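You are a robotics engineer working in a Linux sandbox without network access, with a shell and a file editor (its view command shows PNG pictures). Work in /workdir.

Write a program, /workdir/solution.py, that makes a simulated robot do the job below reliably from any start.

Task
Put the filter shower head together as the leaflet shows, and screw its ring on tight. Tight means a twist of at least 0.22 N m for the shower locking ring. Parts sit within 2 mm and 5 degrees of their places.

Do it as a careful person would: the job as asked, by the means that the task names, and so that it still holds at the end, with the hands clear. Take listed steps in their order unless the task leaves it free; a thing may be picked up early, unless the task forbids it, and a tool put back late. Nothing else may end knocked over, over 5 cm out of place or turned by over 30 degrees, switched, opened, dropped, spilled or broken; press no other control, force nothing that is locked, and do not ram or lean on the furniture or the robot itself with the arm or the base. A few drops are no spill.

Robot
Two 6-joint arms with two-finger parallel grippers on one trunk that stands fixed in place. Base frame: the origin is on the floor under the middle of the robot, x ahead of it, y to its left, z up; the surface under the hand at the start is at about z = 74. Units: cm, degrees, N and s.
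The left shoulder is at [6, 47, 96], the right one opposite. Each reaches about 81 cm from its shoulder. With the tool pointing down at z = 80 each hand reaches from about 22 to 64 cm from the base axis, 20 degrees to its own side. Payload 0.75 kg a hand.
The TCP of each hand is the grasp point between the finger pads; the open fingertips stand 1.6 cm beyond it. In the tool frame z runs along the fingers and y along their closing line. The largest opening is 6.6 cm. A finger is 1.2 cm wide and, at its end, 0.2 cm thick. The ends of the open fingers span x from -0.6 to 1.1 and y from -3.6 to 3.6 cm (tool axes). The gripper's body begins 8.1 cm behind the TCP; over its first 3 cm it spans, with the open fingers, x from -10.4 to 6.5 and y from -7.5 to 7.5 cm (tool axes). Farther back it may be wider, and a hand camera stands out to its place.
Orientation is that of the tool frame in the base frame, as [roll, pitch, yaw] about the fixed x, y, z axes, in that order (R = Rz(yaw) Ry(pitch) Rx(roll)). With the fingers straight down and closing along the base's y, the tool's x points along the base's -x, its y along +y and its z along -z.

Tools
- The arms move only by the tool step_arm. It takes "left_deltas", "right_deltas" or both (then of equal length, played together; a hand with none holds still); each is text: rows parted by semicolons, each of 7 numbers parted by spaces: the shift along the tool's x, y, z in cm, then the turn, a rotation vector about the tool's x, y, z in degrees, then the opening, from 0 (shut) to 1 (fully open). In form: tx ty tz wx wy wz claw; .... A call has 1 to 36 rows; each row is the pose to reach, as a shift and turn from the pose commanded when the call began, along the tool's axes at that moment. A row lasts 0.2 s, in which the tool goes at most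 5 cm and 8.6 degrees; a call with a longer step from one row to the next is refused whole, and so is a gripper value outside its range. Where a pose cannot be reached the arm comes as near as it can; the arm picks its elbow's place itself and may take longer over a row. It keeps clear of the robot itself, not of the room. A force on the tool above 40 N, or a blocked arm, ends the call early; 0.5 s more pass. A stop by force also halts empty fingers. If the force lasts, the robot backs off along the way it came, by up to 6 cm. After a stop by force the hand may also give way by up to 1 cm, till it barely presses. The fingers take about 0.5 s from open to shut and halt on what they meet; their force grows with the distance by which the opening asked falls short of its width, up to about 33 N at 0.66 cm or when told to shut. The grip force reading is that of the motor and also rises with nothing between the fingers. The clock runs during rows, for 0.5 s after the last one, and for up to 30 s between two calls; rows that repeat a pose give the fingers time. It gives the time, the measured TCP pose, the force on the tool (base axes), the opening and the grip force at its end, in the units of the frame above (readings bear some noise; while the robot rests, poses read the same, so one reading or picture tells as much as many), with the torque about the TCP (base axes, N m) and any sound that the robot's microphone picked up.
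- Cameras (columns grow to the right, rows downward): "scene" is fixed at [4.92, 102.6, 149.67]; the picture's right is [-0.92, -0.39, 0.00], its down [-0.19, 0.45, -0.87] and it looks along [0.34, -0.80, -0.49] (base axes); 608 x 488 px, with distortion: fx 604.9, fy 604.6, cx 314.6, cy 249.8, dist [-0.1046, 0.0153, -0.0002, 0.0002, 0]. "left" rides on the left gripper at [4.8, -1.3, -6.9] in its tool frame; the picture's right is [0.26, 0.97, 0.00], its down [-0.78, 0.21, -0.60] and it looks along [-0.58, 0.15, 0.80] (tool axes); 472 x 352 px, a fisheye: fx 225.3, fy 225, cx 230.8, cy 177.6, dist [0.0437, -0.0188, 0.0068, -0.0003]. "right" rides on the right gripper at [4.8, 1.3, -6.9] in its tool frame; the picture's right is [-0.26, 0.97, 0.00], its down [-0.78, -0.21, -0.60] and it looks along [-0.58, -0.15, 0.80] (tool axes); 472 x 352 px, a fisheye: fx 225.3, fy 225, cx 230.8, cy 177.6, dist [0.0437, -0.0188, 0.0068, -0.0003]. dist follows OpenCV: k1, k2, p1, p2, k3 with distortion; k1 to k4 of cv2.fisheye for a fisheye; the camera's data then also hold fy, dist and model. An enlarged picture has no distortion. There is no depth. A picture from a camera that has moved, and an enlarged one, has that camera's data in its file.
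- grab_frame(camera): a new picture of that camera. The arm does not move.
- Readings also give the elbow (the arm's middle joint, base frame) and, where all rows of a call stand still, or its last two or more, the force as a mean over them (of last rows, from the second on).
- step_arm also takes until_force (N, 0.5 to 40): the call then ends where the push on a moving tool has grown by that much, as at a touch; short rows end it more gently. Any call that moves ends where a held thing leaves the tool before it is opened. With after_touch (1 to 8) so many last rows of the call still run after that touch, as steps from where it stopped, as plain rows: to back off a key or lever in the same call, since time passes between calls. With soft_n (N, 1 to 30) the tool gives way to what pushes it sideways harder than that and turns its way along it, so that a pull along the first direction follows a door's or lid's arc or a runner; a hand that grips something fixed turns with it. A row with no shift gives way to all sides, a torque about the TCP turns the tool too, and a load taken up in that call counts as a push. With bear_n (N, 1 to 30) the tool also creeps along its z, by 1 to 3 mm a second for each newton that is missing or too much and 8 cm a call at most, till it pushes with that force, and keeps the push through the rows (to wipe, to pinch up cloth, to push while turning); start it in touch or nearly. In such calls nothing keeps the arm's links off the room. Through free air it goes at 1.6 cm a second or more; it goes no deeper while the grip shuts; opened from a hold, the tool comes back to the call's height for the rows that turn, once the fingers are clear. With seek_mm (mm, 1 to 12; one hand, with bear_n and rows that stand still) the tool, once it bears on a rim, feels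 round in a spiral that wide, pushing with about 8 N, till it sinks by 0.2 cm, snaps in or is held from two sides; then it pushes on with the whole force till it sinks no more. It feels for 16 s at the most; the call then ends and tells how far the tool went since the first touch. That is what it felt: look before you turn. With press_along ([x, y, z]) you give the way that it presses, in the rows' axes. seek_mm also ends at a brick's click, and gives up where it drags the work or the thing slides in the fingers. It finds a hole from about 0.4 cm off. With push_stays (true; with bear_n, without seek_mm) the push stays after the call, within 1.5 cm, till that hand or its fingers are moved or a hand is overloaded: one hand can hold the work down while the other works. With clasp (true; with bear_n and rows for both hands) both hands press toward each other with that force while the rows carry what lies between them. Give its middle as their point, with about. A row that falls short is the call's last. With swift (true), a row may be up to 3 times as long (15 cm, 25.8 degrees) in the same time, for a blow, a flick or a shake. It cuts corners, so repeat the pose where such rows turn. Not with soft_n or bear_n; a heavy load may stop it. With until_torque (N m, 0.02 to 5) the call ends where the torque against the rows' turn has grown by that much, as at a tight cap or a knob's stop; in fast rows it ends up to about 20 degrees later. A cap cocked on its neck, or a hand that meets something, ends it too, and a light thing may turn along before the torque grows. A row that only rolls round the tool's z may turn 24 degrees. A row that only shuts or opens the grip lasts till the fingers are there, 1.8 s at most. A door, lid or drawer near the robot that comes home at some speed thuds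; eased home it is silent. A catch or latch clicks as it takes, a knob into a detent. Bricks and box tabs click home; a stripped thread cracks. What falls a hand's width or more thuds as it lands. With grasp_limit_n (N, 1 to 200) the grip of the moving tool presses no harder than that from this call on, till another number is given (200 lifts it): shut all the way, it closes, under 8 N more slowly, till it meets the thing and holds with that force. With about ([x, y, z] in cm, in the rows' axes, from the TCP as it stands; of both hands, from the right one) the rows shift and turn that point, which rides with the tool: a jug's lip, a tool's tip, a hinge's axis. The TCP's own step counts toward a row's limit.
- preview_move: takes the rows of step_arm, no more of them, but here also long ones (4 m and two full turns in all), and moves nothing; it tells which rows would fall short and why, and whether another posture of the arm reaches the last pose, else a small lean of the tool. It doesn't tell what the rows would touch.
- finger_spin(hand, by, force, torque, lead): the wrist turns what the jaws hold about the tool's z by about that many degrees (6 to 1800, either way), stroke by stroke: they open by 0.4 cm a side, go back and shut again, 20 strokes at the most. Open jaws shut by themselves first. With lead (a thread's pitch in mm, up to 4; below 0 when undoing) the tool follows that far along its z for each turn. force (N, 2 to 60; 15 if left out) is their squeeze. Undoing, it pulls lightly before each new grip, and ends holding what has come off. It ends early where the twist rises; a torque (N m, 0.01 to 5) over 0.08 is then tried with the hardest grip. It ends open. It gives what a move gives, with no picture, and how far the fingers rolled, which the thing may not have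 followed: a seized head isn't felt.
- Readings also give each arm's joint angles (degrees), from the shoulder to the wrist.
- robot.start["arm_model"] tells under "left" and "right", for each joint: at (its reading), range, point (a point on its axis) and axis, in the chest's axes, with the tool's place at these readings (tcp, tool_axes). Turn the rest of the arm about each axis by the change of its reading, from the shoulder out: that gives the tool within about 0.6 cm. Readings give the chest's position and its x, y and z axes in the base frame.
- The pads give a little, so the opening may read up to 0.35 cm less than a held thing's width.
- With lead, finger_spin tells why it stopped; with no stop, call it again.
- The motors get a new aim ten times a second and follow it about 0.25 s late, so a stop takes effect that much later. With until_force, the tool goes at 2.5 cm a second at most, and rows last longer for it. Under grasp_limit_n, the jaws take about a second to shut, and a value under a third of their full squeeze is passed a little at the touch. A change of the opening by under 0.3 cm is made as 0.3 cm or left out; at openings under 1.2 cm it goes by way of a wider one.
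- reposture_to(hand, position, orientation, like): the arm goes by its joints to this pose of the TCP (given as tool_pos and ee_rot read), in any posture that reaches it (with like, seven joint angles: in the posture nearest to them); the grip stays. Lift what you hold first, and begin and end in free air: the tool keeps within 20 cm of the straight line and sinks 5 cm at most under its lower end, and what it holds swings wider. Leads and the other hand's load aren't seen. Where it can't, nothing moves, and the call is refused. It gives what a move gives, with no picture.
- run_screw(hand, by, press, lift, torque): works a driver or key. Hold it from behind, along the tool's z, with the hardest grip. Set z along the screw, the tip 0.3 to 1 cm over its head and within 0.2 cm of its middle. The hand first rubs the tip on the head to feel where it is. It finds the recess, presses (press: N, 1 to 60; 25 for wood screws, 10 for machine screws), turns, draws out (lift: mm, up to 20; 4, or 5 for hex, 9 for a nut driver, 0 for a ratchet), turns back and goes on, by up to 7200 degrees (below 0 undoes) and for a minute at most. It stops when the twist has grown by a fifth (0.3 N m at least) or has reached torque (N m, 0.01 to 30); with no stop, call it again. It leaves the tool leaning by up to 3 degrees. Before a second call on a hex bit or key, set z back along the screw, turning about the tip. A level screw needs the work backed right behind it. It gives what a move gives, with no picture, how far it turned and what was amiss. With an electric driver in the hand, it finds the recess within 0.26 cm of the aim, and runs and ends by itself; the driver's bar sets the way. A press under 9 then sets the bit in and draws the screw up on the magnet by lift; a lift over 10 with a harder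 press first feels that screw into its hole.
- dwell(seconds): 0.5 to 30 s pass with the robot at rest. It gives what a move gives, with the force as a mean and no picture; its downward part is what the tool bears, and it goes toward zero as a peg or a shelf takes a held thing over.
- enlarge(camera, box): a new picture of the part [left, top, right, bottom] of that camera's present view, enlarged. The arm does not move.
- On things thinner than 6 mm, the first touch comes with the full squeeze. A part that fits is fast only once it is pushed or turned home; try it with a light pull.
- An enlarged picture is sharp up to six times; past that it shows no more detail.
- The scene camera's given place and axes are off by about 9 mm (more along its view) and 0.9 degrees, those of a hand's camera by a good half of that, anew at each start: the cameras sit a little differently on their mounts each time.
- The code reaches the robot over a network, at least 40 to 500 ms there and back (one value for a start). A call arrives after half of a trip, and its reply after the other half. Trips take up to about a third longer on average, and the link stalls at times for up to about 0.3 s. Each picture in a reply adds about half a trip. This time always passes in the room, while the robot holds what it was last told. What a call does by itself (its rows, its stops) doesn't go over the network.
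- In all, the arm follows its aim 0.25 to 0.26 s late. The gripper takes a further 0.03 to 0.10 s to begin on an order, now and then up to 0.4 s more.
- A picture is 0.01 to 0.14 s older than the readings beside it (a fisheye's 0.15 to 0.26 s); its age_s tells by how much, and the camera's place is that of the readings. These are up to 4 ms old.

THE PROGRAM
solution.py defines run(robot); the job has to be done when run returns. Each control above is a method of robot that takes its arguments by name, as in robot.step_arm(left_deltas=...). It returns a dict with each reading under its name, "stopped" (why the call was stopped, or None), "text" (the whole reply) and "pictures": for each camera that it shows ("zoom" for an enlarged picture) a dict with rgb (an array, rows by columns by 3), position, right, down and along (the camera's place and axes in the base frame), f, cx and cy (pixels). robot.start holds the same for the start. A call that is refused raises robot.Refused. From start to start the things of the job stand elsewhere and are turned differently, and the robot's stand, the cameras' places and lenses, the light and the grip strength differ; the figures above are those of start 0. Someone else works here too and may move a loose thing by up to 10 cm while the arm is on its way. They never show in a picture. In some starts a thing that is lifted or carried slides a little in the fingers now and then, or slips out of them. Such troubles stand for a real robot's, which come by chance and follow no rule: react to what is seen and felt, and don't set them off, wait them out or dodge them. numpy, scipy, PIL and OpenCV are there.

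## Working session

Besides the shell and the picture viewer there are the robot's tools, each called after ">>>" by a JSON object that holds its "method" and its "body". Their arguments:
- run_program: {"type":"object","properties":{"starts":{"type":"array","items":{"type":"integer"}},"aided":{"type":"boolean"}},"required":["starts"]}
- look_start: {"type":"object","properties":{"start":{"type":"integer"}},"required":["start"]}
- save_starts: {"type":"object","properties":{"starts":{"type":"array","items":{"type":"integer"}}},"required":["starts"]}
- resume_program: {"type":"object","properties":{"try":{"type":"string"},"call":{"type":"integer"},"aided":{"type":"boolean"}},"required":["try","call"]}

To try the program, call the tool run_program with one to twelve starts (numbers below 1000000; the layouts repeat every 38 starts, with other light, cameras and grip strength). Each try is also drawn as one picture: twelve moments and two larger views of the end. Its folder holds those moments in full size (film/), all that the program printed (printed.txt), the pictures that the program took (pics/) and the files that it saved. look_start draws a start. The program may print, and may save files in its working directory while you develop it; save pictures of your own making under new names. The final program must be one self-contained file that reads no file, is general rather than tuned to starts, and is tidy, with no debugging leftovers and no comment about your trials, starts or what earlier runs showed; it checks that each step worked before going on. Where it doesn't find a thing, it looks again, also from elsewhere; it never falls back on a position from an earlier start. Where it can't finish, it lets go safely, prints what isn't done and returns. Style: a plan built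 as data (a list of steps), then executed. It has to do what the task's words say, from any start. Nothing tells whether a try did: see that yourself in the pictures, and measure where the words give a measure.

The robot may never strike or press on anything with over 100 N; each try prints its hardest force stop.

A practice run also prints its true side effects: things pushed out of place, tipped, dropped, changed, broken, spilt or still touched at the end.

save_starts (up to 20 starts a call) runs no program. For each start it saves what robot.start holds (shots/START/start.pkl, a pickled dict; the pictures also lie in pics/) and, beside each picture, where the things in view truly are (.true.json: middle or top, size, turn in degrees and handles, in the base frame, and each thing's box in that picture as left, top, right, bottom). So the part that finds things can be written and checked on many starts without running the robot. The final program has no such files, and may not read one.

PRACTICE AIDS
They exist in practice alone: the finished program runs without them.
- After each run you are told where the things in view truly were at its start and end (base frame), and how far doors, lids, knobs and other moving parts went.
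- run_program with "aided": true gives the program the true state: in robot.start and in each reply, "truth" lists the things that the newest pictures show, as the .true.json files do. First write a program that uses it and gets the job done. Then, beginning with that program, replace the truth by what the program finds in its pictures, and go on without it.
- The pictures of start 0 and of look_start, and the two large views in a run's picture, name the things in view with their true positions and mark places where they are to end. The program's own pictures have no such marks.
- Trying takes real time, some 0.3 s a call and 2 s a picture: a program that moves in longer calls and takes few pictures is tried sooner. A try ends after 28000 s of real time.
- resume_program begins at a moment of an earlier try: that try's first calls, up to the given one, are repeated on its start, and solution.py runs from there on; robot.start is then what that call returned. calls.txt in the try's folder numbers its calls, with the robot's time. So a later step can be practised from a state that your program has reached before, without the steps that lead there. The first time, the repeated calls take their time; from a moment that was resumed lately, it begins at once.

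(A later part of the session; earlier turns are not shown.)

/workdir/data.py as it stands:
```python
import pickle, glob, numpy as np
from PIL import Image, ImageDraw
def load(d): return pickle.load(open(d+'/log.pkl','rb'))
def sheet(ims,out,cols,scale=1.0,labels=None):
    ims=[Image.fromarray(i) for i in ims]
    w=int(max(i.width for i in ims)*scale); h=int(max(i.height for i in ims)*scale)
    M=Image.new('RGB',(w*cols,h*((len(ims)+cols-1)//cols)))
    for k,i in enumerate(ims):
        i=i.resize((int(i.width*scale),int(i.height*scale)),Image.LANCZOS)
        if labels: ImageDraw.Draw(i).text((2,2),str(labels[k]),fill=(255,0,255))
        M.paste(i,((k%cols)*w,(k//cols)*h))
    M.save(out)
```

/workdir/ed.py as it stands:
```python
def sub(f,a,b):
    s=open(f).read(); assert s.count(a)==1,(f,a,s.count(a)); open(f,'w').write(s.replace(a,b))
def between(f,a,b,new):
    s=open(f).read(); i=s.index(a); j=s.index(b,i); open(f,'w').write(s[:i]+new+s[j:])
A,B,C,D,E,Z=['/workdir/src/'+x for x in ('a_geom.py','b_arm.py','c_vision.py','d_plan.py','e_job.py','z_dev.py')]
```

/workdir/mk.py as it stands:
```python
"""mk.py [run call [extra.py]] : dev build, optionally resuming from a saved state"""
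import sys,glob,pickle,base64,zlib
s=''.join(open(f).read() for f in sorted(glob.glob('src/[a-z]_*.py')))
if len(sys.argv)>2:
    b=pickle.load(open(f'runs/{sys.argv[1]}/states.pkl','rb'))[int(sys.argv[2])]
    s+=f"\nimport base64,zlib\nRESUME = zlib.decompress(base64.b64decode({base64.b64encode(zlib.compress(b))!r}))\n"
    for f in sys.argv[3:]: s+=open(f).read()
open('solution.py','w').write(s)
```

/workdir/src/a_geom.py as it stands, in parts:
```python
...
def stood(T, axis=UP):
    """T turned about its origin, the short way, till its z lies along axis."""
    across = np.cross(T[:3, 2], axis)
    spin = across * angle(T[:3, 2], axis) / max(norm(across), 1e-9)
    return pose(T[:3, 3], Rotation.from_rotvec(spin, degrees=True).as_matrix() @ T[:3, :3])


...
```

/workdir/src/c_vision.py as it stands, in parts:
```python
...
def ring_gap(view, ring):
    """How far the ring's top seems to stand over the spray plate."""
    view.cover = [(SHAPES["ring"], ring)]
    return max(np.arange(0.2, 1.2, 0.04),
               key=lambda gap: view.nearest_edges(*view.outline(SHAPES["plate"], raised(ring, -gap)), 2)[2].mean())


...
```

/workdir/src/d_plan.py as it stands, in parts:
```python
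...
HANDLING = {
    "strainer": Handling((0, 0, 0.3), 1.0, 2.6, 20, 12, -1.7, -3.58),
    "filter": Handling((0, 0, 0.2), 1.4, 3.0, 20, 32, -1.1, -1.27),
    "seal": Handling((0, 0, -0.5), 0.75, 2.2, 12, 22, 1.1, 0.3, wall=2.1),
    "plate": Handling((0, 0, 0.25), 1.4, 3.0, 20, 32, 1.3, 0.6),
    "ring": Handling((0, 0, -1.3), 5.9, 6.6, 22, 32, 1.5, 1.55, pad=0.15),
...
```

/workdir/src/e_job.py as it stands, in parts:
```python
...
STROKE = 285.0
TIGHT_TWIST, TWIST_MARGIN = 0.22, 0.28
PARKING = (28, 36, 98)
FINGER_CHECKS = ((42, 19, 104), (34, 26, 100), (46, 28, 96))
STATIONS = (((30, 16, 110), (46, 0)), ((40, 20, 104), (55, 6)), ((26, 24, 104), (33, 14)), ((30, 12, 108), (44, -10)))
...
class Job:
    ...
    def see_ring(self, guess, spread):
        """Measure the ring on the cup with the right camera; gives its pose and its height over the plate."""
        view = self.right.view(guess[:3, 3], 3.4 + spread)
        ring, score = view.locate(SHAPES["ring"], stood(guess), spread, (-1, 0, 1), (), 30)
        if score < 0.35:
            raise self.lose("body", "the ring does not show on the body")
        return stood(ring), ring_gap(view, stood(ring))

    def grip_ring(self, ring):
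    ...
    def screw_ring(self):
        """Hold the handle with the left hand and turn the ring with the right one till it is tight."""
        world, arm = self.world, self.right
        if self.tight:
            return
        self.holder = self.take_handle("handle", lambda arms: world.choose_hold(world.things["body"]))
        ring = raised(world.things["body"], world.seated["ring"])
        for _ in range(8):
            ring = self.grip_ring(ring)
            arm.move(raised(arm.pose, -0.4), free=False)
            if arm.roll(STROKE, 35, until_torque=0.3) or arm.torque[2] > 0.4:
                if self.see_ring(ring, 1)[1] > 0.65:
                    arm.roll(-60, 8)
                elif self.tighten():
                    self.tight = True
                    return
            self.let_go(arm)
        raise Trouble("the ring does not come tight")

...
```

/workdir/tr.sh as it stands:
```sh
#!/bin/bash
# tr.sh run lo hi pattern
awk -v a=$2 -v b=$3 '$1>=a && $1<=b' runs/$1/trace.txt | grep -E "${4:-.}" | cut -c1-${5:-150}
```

```bash
cd /workdir && python3 - <<'E'
from ed import *
sub(E,'''                if self.see_ring(ring, 1)[1] > 0.65:
''','''                if self.see_ring(ring, 1)[1] > HOME_GAP:
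''')
sub(E,'''TIGHT_TWIST, TWIST_MARGIN = 0.22, 0.28
''','''TIGHT_TWIST, TWIST_MARGIN = 0.22, 0.28
HOME_GAP = 0.52
''')
sub(E,'''        return stood(ring), ring_gap(view, stood(ring))
''','''        gap = ring_gap(view, stood(ring))
        self.world.seated["ring"] = HANDLING["plate"].seat + gap
        return stood(ring), gap
''')
E
python3 mk.py && python3 -c "import solution" && ls runs | tail -8 && cat lay.py | head -30
```

```text
019_start18
019_start2
019_start3
019_start7
020_start18
020_start3
020_start5
020_start7
import json,glob,numpy as np,pickle
for s in range(20):
    T={}
    for f in glob.glob(f'shots/{s}/pics/*.true.json'):
        j=json.load(open(f))
        j=j if isinstance(j,list) else j.get('things',j)
        for t in j: T[t['name'].split()[-1]]=t
    o='%2d '%s
    for k in ['board','body','strainer','filter','seal','plate','ring']:
        if k not in T: o+=k[:3]+' -- '; continue
        t=T[k]; c=t.get('centre')
        if k=='body':
            a=np.radians(t['yaw']); o+='cup(%.0f,%.0f) y%.0f '%(c[0]+7.6*np.cos(a),c[1]+7.6*np.sin(a),t['yaw'])
        else: o+='%s(%.0f,%.0f%s) '%(k[:3],c[0],c[1],' t%.0f'%t['tilt'] if t.get('tilt',0)>3 else '')
    print(o)
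```

```bash
cd /workdir && ls runs | tr '\n' ' '; echo; python3 lay.py; nproc; free -g
```

```text
002_start0 003_start2 004_start10 004_start7 004_start8 005_start0 005_start12 005_start16 005_start19 005_start2 005_start3 005_start5 005_start9 006_start15 006_start3 006_start4 006_start5 007_start1 007_start10 007_start17 007_start6 008_start3 009_start11 009_start2 009_start40 009_start5 010_start2 010_start5 011_start0 011_start13 011_start14 011_start17 011_start18 011_start3 011_start4 011_start8 012_start116 012_start2 012_start40 012_start78 013_start0 013_start18 013_start2 013_start5 014_start0 014_start18 014_start2 014_start5 015_start0 015_start18 015_start2 015_start5 016_start5 017_start5 018_start5 019_start18 019_start2 019_start3 019_start7 020_start18 020_start3 020_start5 020_start7 
 0 boa(46,6) cup(47,7) y-63 str(59,-12) fil(59,15) sea(49,-16 t25) pla(31,3 t33) rin(39,-1) 
 1 boa(40,9) cup(41,9) y-63 str(51,7) fil(50,29) sea(34,-14 t25) pla(47,-8) rin(34,1) 
 2 boa(41,-5) cup(36,-2) y-89 str(50,-2) fil(51,8) sea(32,-21) pla(32,-29 t12) rin(35,-12) 
 3 boa(52,0) cup(53,0) y-66 str(38,2) fil(61,5) sea(48,-14) pla(41,-18) rin(45,-7) 
 4 boa(40,-3) cup(38,13) y52 str(54,11) fil(54,-6) sea(29,-19) pla(48,-20) rin(39,-12) 
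 5 boa(40,8) cup(36,11) y-84 str(51,8) fil(49,22) sea(29,-21) pla(35,-8) rin(45,-3) 
 6 boa(46,2) cup(46,8) y-15 str(42,-15) fil(57,10) sea(44,-28) pla(31,-8 t31) rin(40,-5) 
 7 boa(46,11) cup(47,11) y-66 str(31,-8 t29) fil(56,12) sea(44,-10) pla(52,-11) rin(39,3) 
 8 boa(40,14) cup(41,14) y-63 str(30,-8) fil(44,-4) sea(54,11) pla(45,-14) rin(34,7) 
 9 boa(44,12) cup(48,15) y5 str(37,-10 t32) fil(52,28) sea(57,15) pla(51,-8) rin(44,3) 
10 boa(40,3) cup(43,8) y2 str(37,-18) fil(53,-3) sea(54,-10) pla(35,17) rin(44,-6) 
11 boa(35,5) cup(31,7) y-100 str(49,8) fil(47,26) sea(46,-1) pla(41,-19 t13) rin(29,-4) 
12 boa(40,2) cup(49,7) y3 str(38,-14) fil(50,24) sea(50,-2) pla(41,-21 t22) rin(34,-6) 
13 boa(36,-0) cup(28,15) y115 str(41,-24 t23) fil(49,3) sea(28,-17) pla(48,-9) rin(29,-7) 
14 boa(50,4) cup(51,4) y-64 str(35,-5 t24) fil(61,21) sea(60,-8) pla(56,-18) rin(45,-6) 
15 boa(45,4) cup(46,4) y-61 str(59,1) fil(31,-2) sea(33,-26) pla(48,-18) rin(39,-4) 
16 boa(46,1) cup(46,1) y-65 str(58,-19) fil(56,21) sea(56,-9) pla(40,-22 t28) rin(39,-7) 
17 boa(34,5) cup(35,5) y-63 str(20,4) fil(43,21) sea(47,12) pla(47,-12) rin(30,-5) 
18 boa(41,-3) cup(46,3) y16 str(31,-21) fil(49,-11) sea(53,-19) pla(38,-28) rin(35,-10) 
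19 boa(45,1) cup(46,1) y-62 str(38,-23 t29) fil(55,14) sea(31,-13 t33) pla(54,-14) rin(40,-8) 
2
               total        used        free      shared  buff/cache   available
Mem:               3           0           3           0           0           3
Swap:              0           0           0
```

>>> {"method": "run_program", "body": {"starts": [5,0,13,17], "aided": true}}

```text
start 5: the program ran to its end; ended at 463 s after 242 calls; force stops 0; side effects: none; picture: runs/021_start5/film.png
truly, at the start (base frame, cm): hand shower body middle [35.7, 18.5, 77.5], turned -84.0 degrees; mesh strainer middle [51.3, 7.7, 76.1], turned -174.0 degrees; bead filter middle [49.4, 22.0, 76.8], turned 169.0 degrees; shower seal middle [29.0, -21.2, 74.4], turned -73.0 degrees; spray plate middle [35.4, -8.5, 76.1], turned 166.0 degrees; shower locking ring middle [45.2, -2.9, 76.2], turned -79.0 degrees; green work board middle [39.8, 7.5, 74.6], turned -86.0 degrees; shower head leaflet middle [69.0, 5.2, 87.3], turned -94.0 degrees; boat funnel middle [39.5, 68.5, 76.2], turned -90.0 degrees
truly, at the end (base frame, cm): hand shower body middle [33.0, 7.2, 77.5], turned -102.0 degrees; mesh strainer middle [31.5, -0.2, 76.7], turned 161.0 degrees; bead filter middle [31.5, -0.2, 77.9], turned 127.0 degrees; spray plate middle [31.5, -0.2, 80.6], turned -174.0 degrees; shower locking ring middle [31.5, -0.2, 79.7], turned -64.0 degrees; green work board middle [39.8, 7.5, 74.6], turned -86.0 degrees; boat funnel middle [39.5, 68.5, 76.2], turned -90.0 degrees

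start 0: the program ran to its end; ended at 605 s after 320 calls; force stops 0; side effects: none; picture: runs/021_start0/film.png
truly, at the start (base frame, cm): hand shower body middle [43.3, 13.3, 77.5], turned -63.0 degrees; mesh strainer middle [59.3, -11.5, 76.1], turned -22.0 degrees; bead filter middle [59.1, 15.2, 76.8], turned 38.0 degrees; shower seal middle [48.7, -16.4, 75.2], turned 2.0 degrees; spray plate middle [31.0, 2.7, 75.8], turned 147.0 degrees; shower locking ring middle [39.4, -1.2, 76.2], turned -88.0 degrees; green work board middle [45.7, 6.5, 74.6], turned -88.0 degrees
truly, at the end (base frame, cm): hand shower body middle [37.8, 3.0, 77.5], turned -80.0 degrees; mesh strainer middle [39.2, -4.5, 76.7], turned 4.0 degrees; shower seal middle [39.1, -4.4, 79.7], turned 49.0 degrees; spray plate middle [39.1, -4.4, 80.6], turned 142.0 degrees; shower locking ring middle [39.2, -4.5, 79.7], turned -87.0 degrees; green work board middle [45.7, 6.5, 74.6], turned -88.0 degrees; boat funnel middle [44.5, 68.5, 76.2], turned -90.0 degrees
Could not put the spray plate on: the fingers do not get down around the plate
Could not put the spray plate on: the fingers do not get down around the plate

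start 13: the program ran to its end; ended at 599 s after 287 calls; force stops 0; side effects: none; picture: runs/021_start13/film.png
truly, at the start (base frame, cm): hand shower body middle [31.7, 8.6, 77.5], turned 115.0 degrees; mesh strainer middle [41.4, -23.9, 75.7], turned -138.0 degrees; bead filter middle [48.7, 3.4, 76.8], turned 172.0 degrees; shower seal middle [27.8, -16.9, 75.6], turned -121.0 degrees; spray plate middle [48.2, -9.3, 76.1], turned -142.0 degrees; shower locking ring middle [29.1, -7.1, 76.2], turned -94.0 degrees; green work board middle [36.1, -0.1, 74.6], turned -94.0 degrees; shower head leaflet middle [65.4, -0.1, 87.3], turned -93.0 degrees
truly, at the end (base frame, cm): hand shower body middle [35.3, 6.0, 77.5], turned -150.0 degrees; mesh strainer middle [28.6, 2.2, 76.7], turned -60.0 degrees; bead filter middle [28.6, 2.2, 77.9], turned 158.0 degrees; shower seal middle [28.7, 2.2, 79.7], turned -119.0 degrees; spray plate middle [28.7, 2.2, 80.6], turned -129.0 degrees; shower locking ring middle [28.7, 2.2, 79.7], turned -93.0 degrees; boat funnel middle [34.5, 63.5, 76.2], turned -90.0 degrees; boat funnel middle [34.5, 69.0, 76.2], turned -90.0 degrees; funnel crown middle [26.5, 71.1, 74.6], turned -90.0 degrees; green work board middle [36.1, -0.1, 74.6], turned -94.0 degrees; upper deck middle [43.5, 70.0, 75.0], turned -90.0 degrees
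Could not put the spray plate on: the plate is not seated

start 17: the program ran to its end; ended at 549 s after 478 calls; force stops 0; side effects: none; picture: runs/021_start17/film.png
truly, at the start (base frame, cm): hand shower body middle [31.5, 11.6, 77.5], turned -63.0 degrees; mesh strainer middle [20.1, 3.8, 76.1], turned 1.0 degrees; bead filter middle [43.0, 20.9, 76.8], turned -17.0 degrees; shower seal middle [46.7, 11.6, 75.6], turned 130.0 degrees; spray plate middle [46.7, -12.3, 76.1], turned -95.0 degrees; shower locking ring middle [29.6, -4.7, 76.2], turned 74.0 degrees; shower head leaflet middle [62.6, 8.6, 87.3], turned -88.0 degrees; green work board middle [33.9, 4.8, 74.6], turned -88.0 degrees
truly, at the end (base frame, cm): hand shower body middle [28.9, 10.7, 77.5], turned -110.0 degrees; mesh strainer middle [20.1, 3.8, 76.1], turned 1.0 degrees; bead filter middle [43.0, 20.9, 76.8], turned -17.0 degrees; shower seal middle [46.7, 11.6, 75.6], turned 130.0 degrees; spray plate middle [46.7, -12.3, 76.1], turned -95.0 degrees; shower locking ring middle [29.6, -4.7, 76.2], turned 74.0 degrees; boat funnel middle [34.5, 63.5, 76.2], turned -90.0 degrees; green work board middle [33.9, 4.8, 74.6], turned -88.0 degrees; boat funnel middle [34.5, 69.0, 76.2], turned -90.0 degrees; funnel crown middle [26.5, 71.1, 74.6], turned -90.0 degrees; upper deck middle [43.5, 70.0, 75.0], turned -90.0 degrees
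Could not find the body and the parts: not found: strainer
Could not find the body and the parts: not found: strainer
Could not find the body and the parts: not found: strainer
Could not find the body and the parts: not found: strainer
Could not find the body and the parts: not found: strainer
Could not find the body and the parts: not found: strainer
Could not find the body and the parts: not found: strainer
Could not put the strainer in: the strainer is not where it was
Could not put the strainer in: the strainer is not where it was
Could not find the body and the parts: not found: strainer
Not done: find the body and the parts; lay the body within reach; put the strainer in; put the filter in; put the seal in; put the spray plate on; put the locking ring on; screw the ring tight
```

```bash
cd /workdir; ./tr.sh 021_start17 0 130 "fit|TROUBLE|FOUND|choose|DONE|board|calib|LIE" 170 | head -90
```

```text
  5    7.5    board 0.83 [34.86  6.19 74.9 ] [-2.8 -3. ]
  5    7.5    calib left [ 0.    0.02  0.07 -2.94 -0.78 -1.44] [32.86  3.89 75.22] [-0.1 -0.2]
  7   10.6    board 0.82 [34.11  5.56 75.86] [-1.6 -0.2]
  7   10.6    calib right [-0.    0.27  0.25  0.88  0.53  0.41] [33.07  5.42 75.19] [-0.1 -0. ]
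  7   10.6    calib left [ 0.59 -0.88  0.87 -2.92 -0.59 -1.61] [32.98  4.61 75.22] [-0.  -0.3]
  7   10.6    calib right [-0.33 -0.74  1.01  0.91  0.94  0.36] [32.98  4.7  75.2 ] [-0.   0.1]
  7   10.6 DONE find the work board from call 0
 10   12.6    fit strainer 0.35 [45.53 10.96 76.3 ] [ 0.3 -0.6] moved [-0.6  -0.64  0.68]
 10   12.6    fit filter 0.25 [45.91 10.97 76.3 ] [-2.9  6.4] moved [ 0.32  0.05 -1.12]
 10   12.6    fit seal 0.87 [45.99 11.53 75.61] [-0.1 -0.8] moved [-0.02  0.08 -0.39]
 10   12.6    fit plate 0.46 [46.08 11.64 75.57] [ 0.3 -0.9] moved [ 0.04  0.15 -0.33]
 10   12.6    fit ring 0.29 [45.11 11.04 76.08] [-8.5  5.9] moved [-0.55  0.03 -1.08]
 10   12.6    fit body 0.0 [44.87 10.02 79.8 ] [0. 0.] moved [0. 0. 0.]
 11   12.6    fit strainer 0.33 [35.28  5.75 77.19] [-14.4 -19.9] moved [-0.15 -1.37  1.57]
 11   12.6    fit filter 0.28 [34.94  5.53 77.69] [-20.7 -24.4] moved [-0.2  -1.01  0.27]
 11   12.6    fit plate 0.33 [35.73  7.29 75.16] [ -1.2 -10.1] moved [ 0.34  0.26 -0.74]
 11   12.6    fit ring 0.32 [34.75  5.55 78.57] [3.3 1.4] moved [-0.43 -1.08  1.41]
 11   12.6    fit body 0.66 [34.05  4.56 79.58] [-0.  -0.2] moved [-0.71 -1.23 -0.22]
 12   12.6    fit strainer 0.26 [42.   20.34 77.22] [ -0.3 -14.7] moved [-0.89 -1.94  1.6 ]
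 12   12.6    fit filter 0.77 [42.31 21.06 76.72] [ 0.4 -0.5] moved [-0.11 -0.29 -0.7 ]
 12   12.6    fit plate 0.28 [42.   20.45 77.14] [1.7 2.1] moved [-0.81 -1.69  1.24]
 12   12.6    fit ring 0.28 [42.55 21.46 76.3 ] [-0.5  1. ] moved [ 0.06 -0.03 -0.86]
 13   12.6    fit strainer 0.23 [ 44.38 -12.01  75.95] [ 19.2 -21.5] moved [-1.25  0.27  0.33]
 13   12.6    fit plate 0.53 [ 45.95 -12.54  75.13] [-0.8 -0.4] moved [ 0.41 -0.24 -0.77]
 13   12.6    fit ring 0.21 [ 45.03 -12.33  76.78] [-11.6   5.3] moved [-0.14  0.05 -0.38]
 14   12.6    fit strainer 0.0 [31.58 -2.04 75.73] [0. 0.] moved [2.61 2.28 0.11]
 14   12.6    fit ring 0.0 [31.01 -5.89 78.14] [-2.7  0.9] moved [ 2.16 -1.31  0.98]
 15   12.6    fit strainer 0.03 [ 28.46 -19.56  74.82] [-0.1 -2.8] moved [2.38 2.56 0.4 ]
 15   12.6    fit ring 0.04 [ 28.54 -20.43  74.99] [-0.3  0.6] moved [ 2.52  1.6  -0.97]
 16   12.6    fit strainer 0.04 [ 40.6  -32.64  75.24] [ 0. -2.] moved [ 1.7  -0.    0.82]
 16   12.6    fit ring 0.05 [ 39.92 -30.05  76.63] [-4.1  6.6] moved [1.33 2.29 0.67]
 17   12.6    fit strainer 0.14 [ 53.7  -11.04  73.54] [33.1 -2.4] moved [-1.61 -0.71 -0.88]
 17   12.6    fit ring 0.12 [ 54.08 -10.18  76.66] [-22.3 -18. ] moved [-0.6   0.29  0.7 ]
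 20   24.8    fit strainer 0.0 [31.09 -6.04 76.1 ] [0. 0.] moved [ 2.37 -0.18  0.48]
 20   24.8    fit ring 0.01 [30.51 -5.46 77.59] [ 0.2 -2.5] moved [ 1.9  -0.1   0.43]
 21   24.8    fit strainer 0.05 [45.81 43.   73.44] [0.7 0.4] moved [ 1.27  0.15 -0.98]
 21   24.8    fit ring 0.05 [44.38 41.73 75.18] [ 0.1 -0. ] moved [ 0.26 -0.65 -0.78]
 24   29.2    fit strainer 0.0 [ 37.24 -22.76  74.53] [0. 0.] moved [ 0.87 -0.48  0.11]
 24   29.2    fit ring 0.05 [ 38.81 -20.1   75.73] [-24.1  -6.5] moved [ 2.54  2.16 -0.23]
 25   29.2    fit strainer 0.13 [ 54.73 -10.63  73.4 ] [ 24.1 -16.5] moved [-0.7  -0.47 -1.02]
 25   29.2    fit ring 0.15 [54.71 -9.77 76.47] [-23.1 -17.7] moved [-0.19  0.65  0.51]
 30   36.8    fit strainer 0.22 [29.24 -4.42 76.24] [-1.6 -4.6] moved [ 0.04 -0.54  0.62]
 30   36.8    fit ring 0.6 [28.89 -4.84 77.03] [ 0.2 -0.4] moved [-0.1  -0.5  -0.13]
 31   36.8    fit strainer 0.03 [14.4  32.66 75.78] [ 2.7 -2.9] moved [-0.73  0.32  1.36]
 32   36.8    fit strainer 0.04 [14.41 37.2  75.49] [-0.1  0.1] moved [-1.99  1.01  1.07]
 33   36.8    fit strainer 0.0 [ 13.3  -14.8   74.81] [0. 0.] moved [-2.34 -2.66  0.39]
 34   36.8    fit strainer 0.0 [ 13.57 -18.87  75.07] [0. 0.] moved [-2.32 -2.61  0.65]
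 35   36.8    fit strainer 0.25 [19.88  4.74 74.8 ] [18.8 -3.8] moved [ 0.63  1.09 -0.73]
 38   44.1    fit strainer 0.07 [14.66 35.89 75.1 ] [ 0.9 -0.7] moved [-2.01 -0.12  0.68]
 39   44.1    fit strainer 0.0 [12.89 18.4  76.13] [0. 0.] moved [-2.24 -2.17  1.71]
 40   44.1    fit strainer 0.0 [16.83 26.32 74.26] [0. 0.] moved [ 1.19 -1.2  -0.16]
 41   44.1    fit strainer 0.05 [20.38  4.2  75.19] [27.2 -1.6] moved [ 1.38  0.69 -0.24]
 42   44.1    fit strainer 0.0 [17.92 34.1  74.58] [0. 0.] moved [1.77 2.47 0.16]
 43   44.1    fit strainer 0.0 [13.14 12.26 76.45] [0. 0.] moved [-2.23 -1.88  2.03]
 46   50.7    fit strainer 0.0 [15.03 43.77 74.42] [0. 0.] moved [0. 0. 0.]
 47   50.7    fit strainer 0.0 [13.35 36.26 73.3 ] [0. 0.] moved [-2.45 -2.38 -1.12]
 48   50.7    fit strainer 0.02 [ 44.57 -29.97  75.95] [0.5 0.6] moved [ 0.53 -2.11  1.53]
 49   50.7    fit strainer 0.08 [ 54.04 -11.38  74.7 ] [1.1 0.8] moved [-1.3  -1.23  0.28]
 52   56.0    fit strainer 0.1 [44.31 29.08 74.11] [ 3.1 -6.9] moved [ 2.32 -1.06 -0.31]
 55   63.5    fit strainer 0.29 [34.27  4.55 80.27] [-26.1   6.1] moved [ 0.22 -0.01  4.27]
 55   63.5 TROUBLE not found: strainer
 61   71.5    fit strainer 0.0 [ 27.35 -22.82  74.6 ] [0. 0.] moved [ 1.27 -0.71  0.18]
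 62   71.5    fit strainer 0.06 [ 40.74 -32.66  76.  ] [-13.   13.7] moved [ 1.85 -0.04  1.58]
 63   71.5    fit strainer 0.12 [ 54.85 -11.03  73.6 ] [ 11.7 -12.6] moved [-0.44 -0.71 -0.82]
 66   77.0    fit strainer 0.05 [45.03 40.88 74.72] [3.5 0.5] moved [ 0.24 -2.49  0.3 ]
 69   80.4    fit strainer 0.01 [ 38.13 -19.93  75.77] [ 0. -2.] moved [1.78 2.37 1.35]
 70   80.4    fit strainer 0.14 [ 54.41 -10.8   74.06] [ 23.6 -16.4] moved [-1.27 -0.62 -0.36]
 75   87.3    fit strainer 0.04 [14.46 35.25 75.96] [ 2.5 -2.8] moved [-0.66  2.37  1.54]
 76   87.3    fit strainer 0.04 [14.51 37.69 76.05] [ 1.  -1.3] moved [-1.9   0.96  1.63]
 77   87.3    fit strainer 0.0 [ 13.3  -14.79  74.77] [0. 0.] moved [-2.34 -2.66  0.35]
 78   87.3    fit strainer 0.0 [ 13.57 -18.86  75.03] [0. 0.] moved [-2.33 -2.62  0.61]
 79   87.3    fit strainer 0.3 [20.09  5.1  74.48] [28.3 -3.5] moved [ 0.84  1.46 -1.05]
 80   87.3    fit strainer 0.2 [ 51.96 -10.06  75.83] [32.4 -1. ] moved [-3.28  0.27  1.41]
 83   94.4    fit strainer 0.07 [14.65 35.9  75.51] [2.7 1.2] moved [-2.02 -0.11  1.09]
 84   94.4    fit strainer 0.0 [12.89 17.91 76.15] [0. 0.] moved [-2.23 -2.15  1.73]
 85   94.4    fit strainer 0.0 [15.38 26.4  75.37] [0. 0.] moved [-0.52 -2.15  0.95]
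 86   94.4    fit strainer 0.0 [13.15 11.28 76.5 ] [0. 0.] moved [-2.23 -1.84  2.08]
 87   94.4    fit strainer 0.0 [13.12 21.86 75.88] [0. 0.] moved [-2.26 -2.32  1.46]
 88   94.4    fit strainer 0.03 [21.17  3.79 74.97] [-2.4  0.2] moved [ 2.17  0.52 -0.46]
 91  101.0    fit strainer 0.0 [15.29 43.78 74.42] [0. 0.] moved [0. 0. 0.]
 92  101.0    fit strainer 0.0 [13.35 37.31 73.27] [0. 0.] moved [-2.45 -2.36 -1.15]
 93  101.0    fit strainer 0.03 [ 44.19 -29.62  76.54] [-0.1  1.1] moved [ 0.39 -1.75  2.12]
 94  101.0    fit strainer 0.15 [ 52.2  -11.11  75.17] [32.7 -1.2] moved [-3.15 -0.96  0.75]
 97  106.3    fit strainer 0.09 [44.12 28.89 74.59] [ 2.3 -3.8] moved [ 2.63 -0.99  0.17]
 98  106.3    fit strainer 0.0 [ 13.84 -36.75  76.13] [0. 0.] moved [-2.47 -2.16  1.71]
 99  106.3    fit strainer 0.0 [ 15.75 -26.91  76.49] [0. 0.] moved [-2.36 -1.56  2.07]
102  114.9    fit strainer 0.3 [34.25  4.55 80.31] [-25.2   7.7] moved [ 0.2  -0.    4.31]
102  114.9 TROUBLE not found: strainer
107  121.4    fit strainer 0.06 [ 28.68 -19.34  73.98] [-11.6   0.8] moved [ 2.6   2.51 -0.44]
108  121.4    fit strainer 0.05 [ 41.26 -32.95  74.41] [-6.2  3.4] moved [ 2.37 -0.59 -0.01]
```

View /workdir/runs/021_start17/film.png

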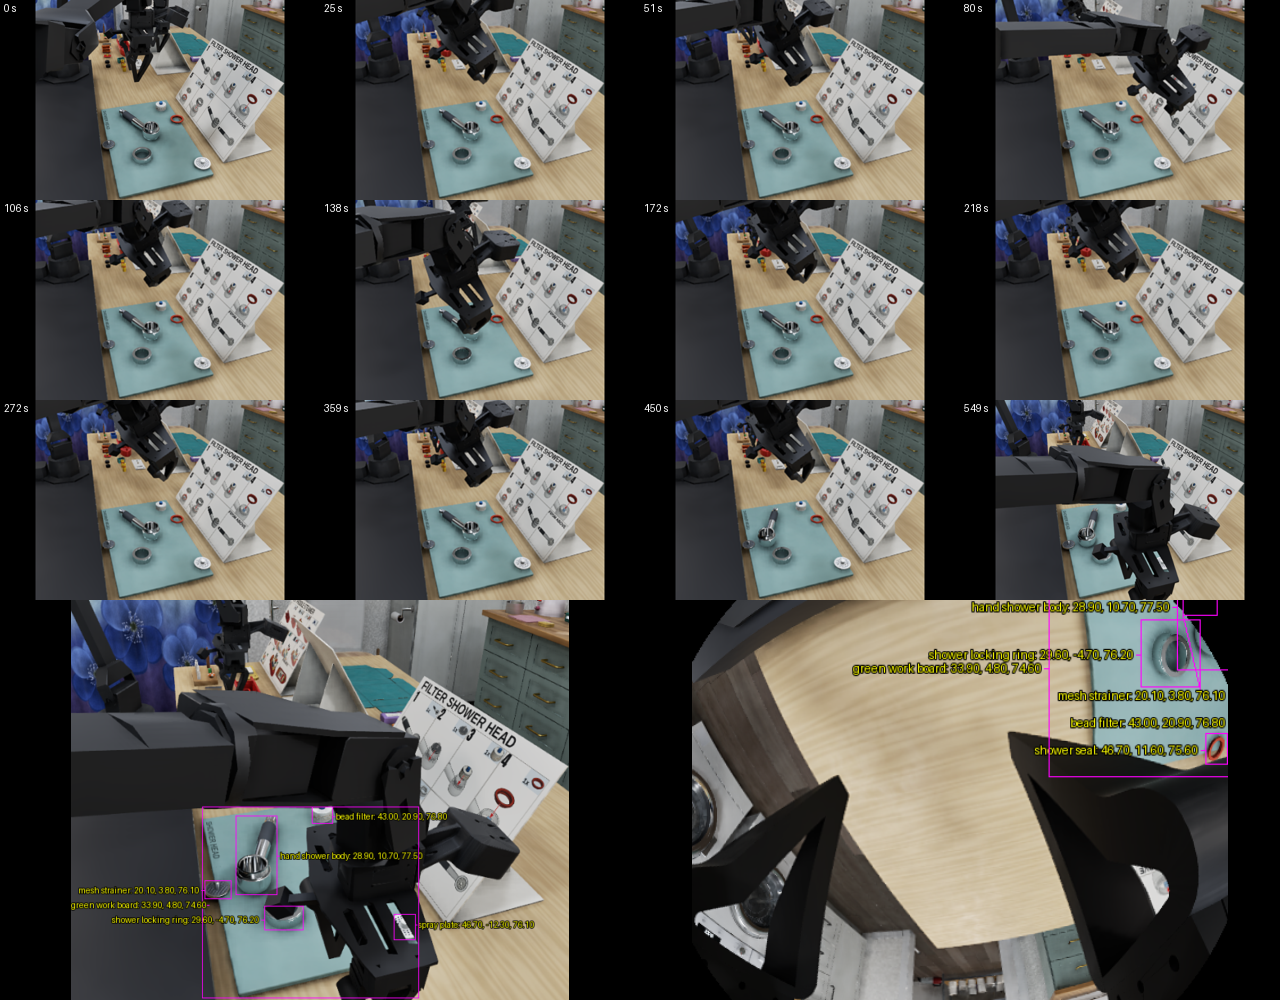

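```bash
cd /workdir && cat shw.py big.py dev.py; ./tr.sh 021_start17 130 500 "fit strainer 0.[3-9]|TROUBLE|FOUND|choose|DONE|LIE" 170 | head -60
```

```text
from dev import *
import sys
d=sys.argv[1]; lo,hi=(int(sys.argv[2]),int(sys.argv[3])) if len(sys.argv)>3 else (0,9999)
st,log=load(d); P={}
for i,kind,k in notes(d):
    if kind=='fit' and lo<=k['pic']<=hi: P.setdefault(k['pic'],[]).append(k)
ims=[];lab=[]
for i,(n,kw,r) in enumerate(log):
    if n!='enlarge' or not lo<=i<=hi: continue
    im=r['pictures']['zoom']['rgb'].copy(); l=str(i)
    for k,c in zip(P.get(i,[]),[(255,0,255),(0,255,0),(255,255,0)]*9):
        v=view_of(log,k); pts,_=v.outline(Shape(*k['shape']),k['T'],48); l+=' %s %.2f'%(k['name'],k['q'])
        for u in v.pixels(pts): cv2.circle(im,(int(u[0]*16),int(u[1]*16)),14,c,-1,cv2.LINE_AA,4)
    ims.append(im); lab.append(l)
n=len(ims); cols=3 if n<=6 else 4 if n<=16 else 5 if n<=25 else 6
sheet(ims,'pics/m.png',cols,min(1,3.2/cols),lab)
from dev import *
import sys
# big.py run pic pic ... : large crops round the fitted thing
d='runs/'+sys.argv[1]; st,log=load(d); N=notes(d); ims=[]; lab=[]
for p in map(int,sys.argv[2:]):
    ks=[k for i,kind,k in N if kind=='fit' and k['pic']==p]; k=ks[0]; v=view_of(log,k); size=640; T=k['T']
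    c=v.pixels(T[:3,3]); h=3.7*v.f/((T[:3,3]-v.eye)@v.camera[:3,2]); s=size/2/h; M=np.array([[s,0,size/2-s*c[0]],[0,s,size/2-s*c[1]]])
    im=cv2.warpAffine(v.rgb,M,(size,size),flags=cv2.INTER_CUBIC)
    for k,col in zip(ks,[(0,255,255),(0,255,0),(255,255,0)]):
        v=view_of(log,k)
        for u in v.pixels(v.outline(Shape(*k['shape']),k['T'],60)[0])*s+M[:,2]: cv2.circle(im,(int(u[0]*16),int(u[1]*16)),18,col,-1,cv2.LINE_AA,4)
    ims.append(im); lab.append(str(p)+' '+' '.join('%s %.2f'%(k['name'],k['q']) for k in ks))
sheet(ims,'pics/m.png',2 if len(ims)<5 else 3,1 if len(ims)<5 else .8,lab)
import glob,pickle
for _f in sorted(glob.glob('/workdir/src/[a-y]_*.py')): exec(open(_f).read())
from data import load,sheet
np.set_printoptions(suppress=True,linewidth=170,precision=2)
def notes(d): return pickle.load(open(d+'/notes.pkl','rb'))
def draw(v,shape,T,size=360,crop=3.8,im=None):
    P,_=v.outline(shape,T,60); c=v.pixels(T[:3,3]); h=crop*v.f/((T[:3,3]-v.eye)@v.camera[:3,2]); k=size/2/h
    M=np.array([[k,0,size/2-k*c[0]],[0,k,size/2-k*c[1]]])
    im=cv2.warpAffine(v.rgb,M,(size,size),flags=cv2.INTER_CUBIC)
    fr=cv2.warpAffine(v.free,M,(size,size)); im[fr==0]=im[fr==0]//2+np.uint8([0,0,70])
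    for u in v.pixels(P)*k+M[:,2]: cv2.circle(im,(int(u[0]*16),int(u[1]*16)),13,(255,0,255),-1,cv2.LINE_AA,4)
    return im
def true_world(s):
    import json
    st=pickle.load(open(f'/workdir/shots/{s}/start.pkl','rb')); th={}
    for f in glob.glob(f'/workdir/shots/{s}/pics/*.true.json'):
        for t in json.load(open(f))['things']: th[t['name'].split()[-1]]=t
    R=type('R',(),{'start':st}); arms=[Arm(R,'left'),Arm(R,'right')]; w=World(*arms)
    for k,sh in SHAPES.items():
        t=th[k]; T=pose(t['centre'])@shift(z=-(sh.top+sh.foot)/2)
        if k=='body': T=T@turn('z',t['yaw'])@shift(7.6)
        w.things[k]=T
    b=th['board']; w.board=shift(*b['centre'][:2],BOARD_TOP)@turn('z',(b['yaw']+45)%90-45)
    for k in SHAPES:
        if th[k]['tilt']>3:
            l=apply(inv(w.board),w.things[k][:3,3])[:2]; i=np.argmin(BOARD_HALF-abs(l)); d=w.board[:3,i]*np.sign(l[i]); t=np.radians(th[k]['tilt'])
            w.things[k]=stood(w.things[k],UP*np.cos(t)+d*np.sin(t))
    return w,arms,th
def view_of(log,k):
    v=View(log[k['pic']][2]['pictures']['zoom'],k['camera']); v.free=np.unpackbits(k['free']).reshape(v.free.shape); v.cover=[(Shape(*c),T) for c,T in k['cover']]; return v
147  163.7 TROUBLE not found: strainer
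192  211.7 TROUBLE not found: strainer
237  260.1 TROUBLE not found: strainer
281  309.3 TROUBLE not found: strainer
330  362.3 TROUBLE not found: strainer
364  393.0    fit strainer 0.46 [ 46.02 -19.65  73.89] [  0.4 -34.5] moved [ 0.03  3.26 -0.53]
364  393.0 DONE find the body and the parts from call 333
364  393.0 LIE 4.04 [25.98  3.54 79.8 ] -110.0 []
364  393.0 choose body left (0, 0)
368  405.8 choose body left (0, 0)
383  431.3 DONE lay the body within reach from call 365
383  431.3 choose strainer right (285, 10)
386  441.0 TROUBLE the strainer is not where it was
420  473.4    fit strainer 0.46 [ 46.08 -19.84  73.8 ] [  0.4 -34.4] moved [ 0.08  3.07 -0.62]
420  473.4 DONE find the body and the parts from call 390
420  473.4 choose strainer right (285, 10)
423  485.2 TROUBLE the strainer is not where it was
472  539.1 TROUBLE not found: strainer
```

```bash
cd /workdir && python3 shw.py runs/021_start17 29 43
```

```text
(no output)
```

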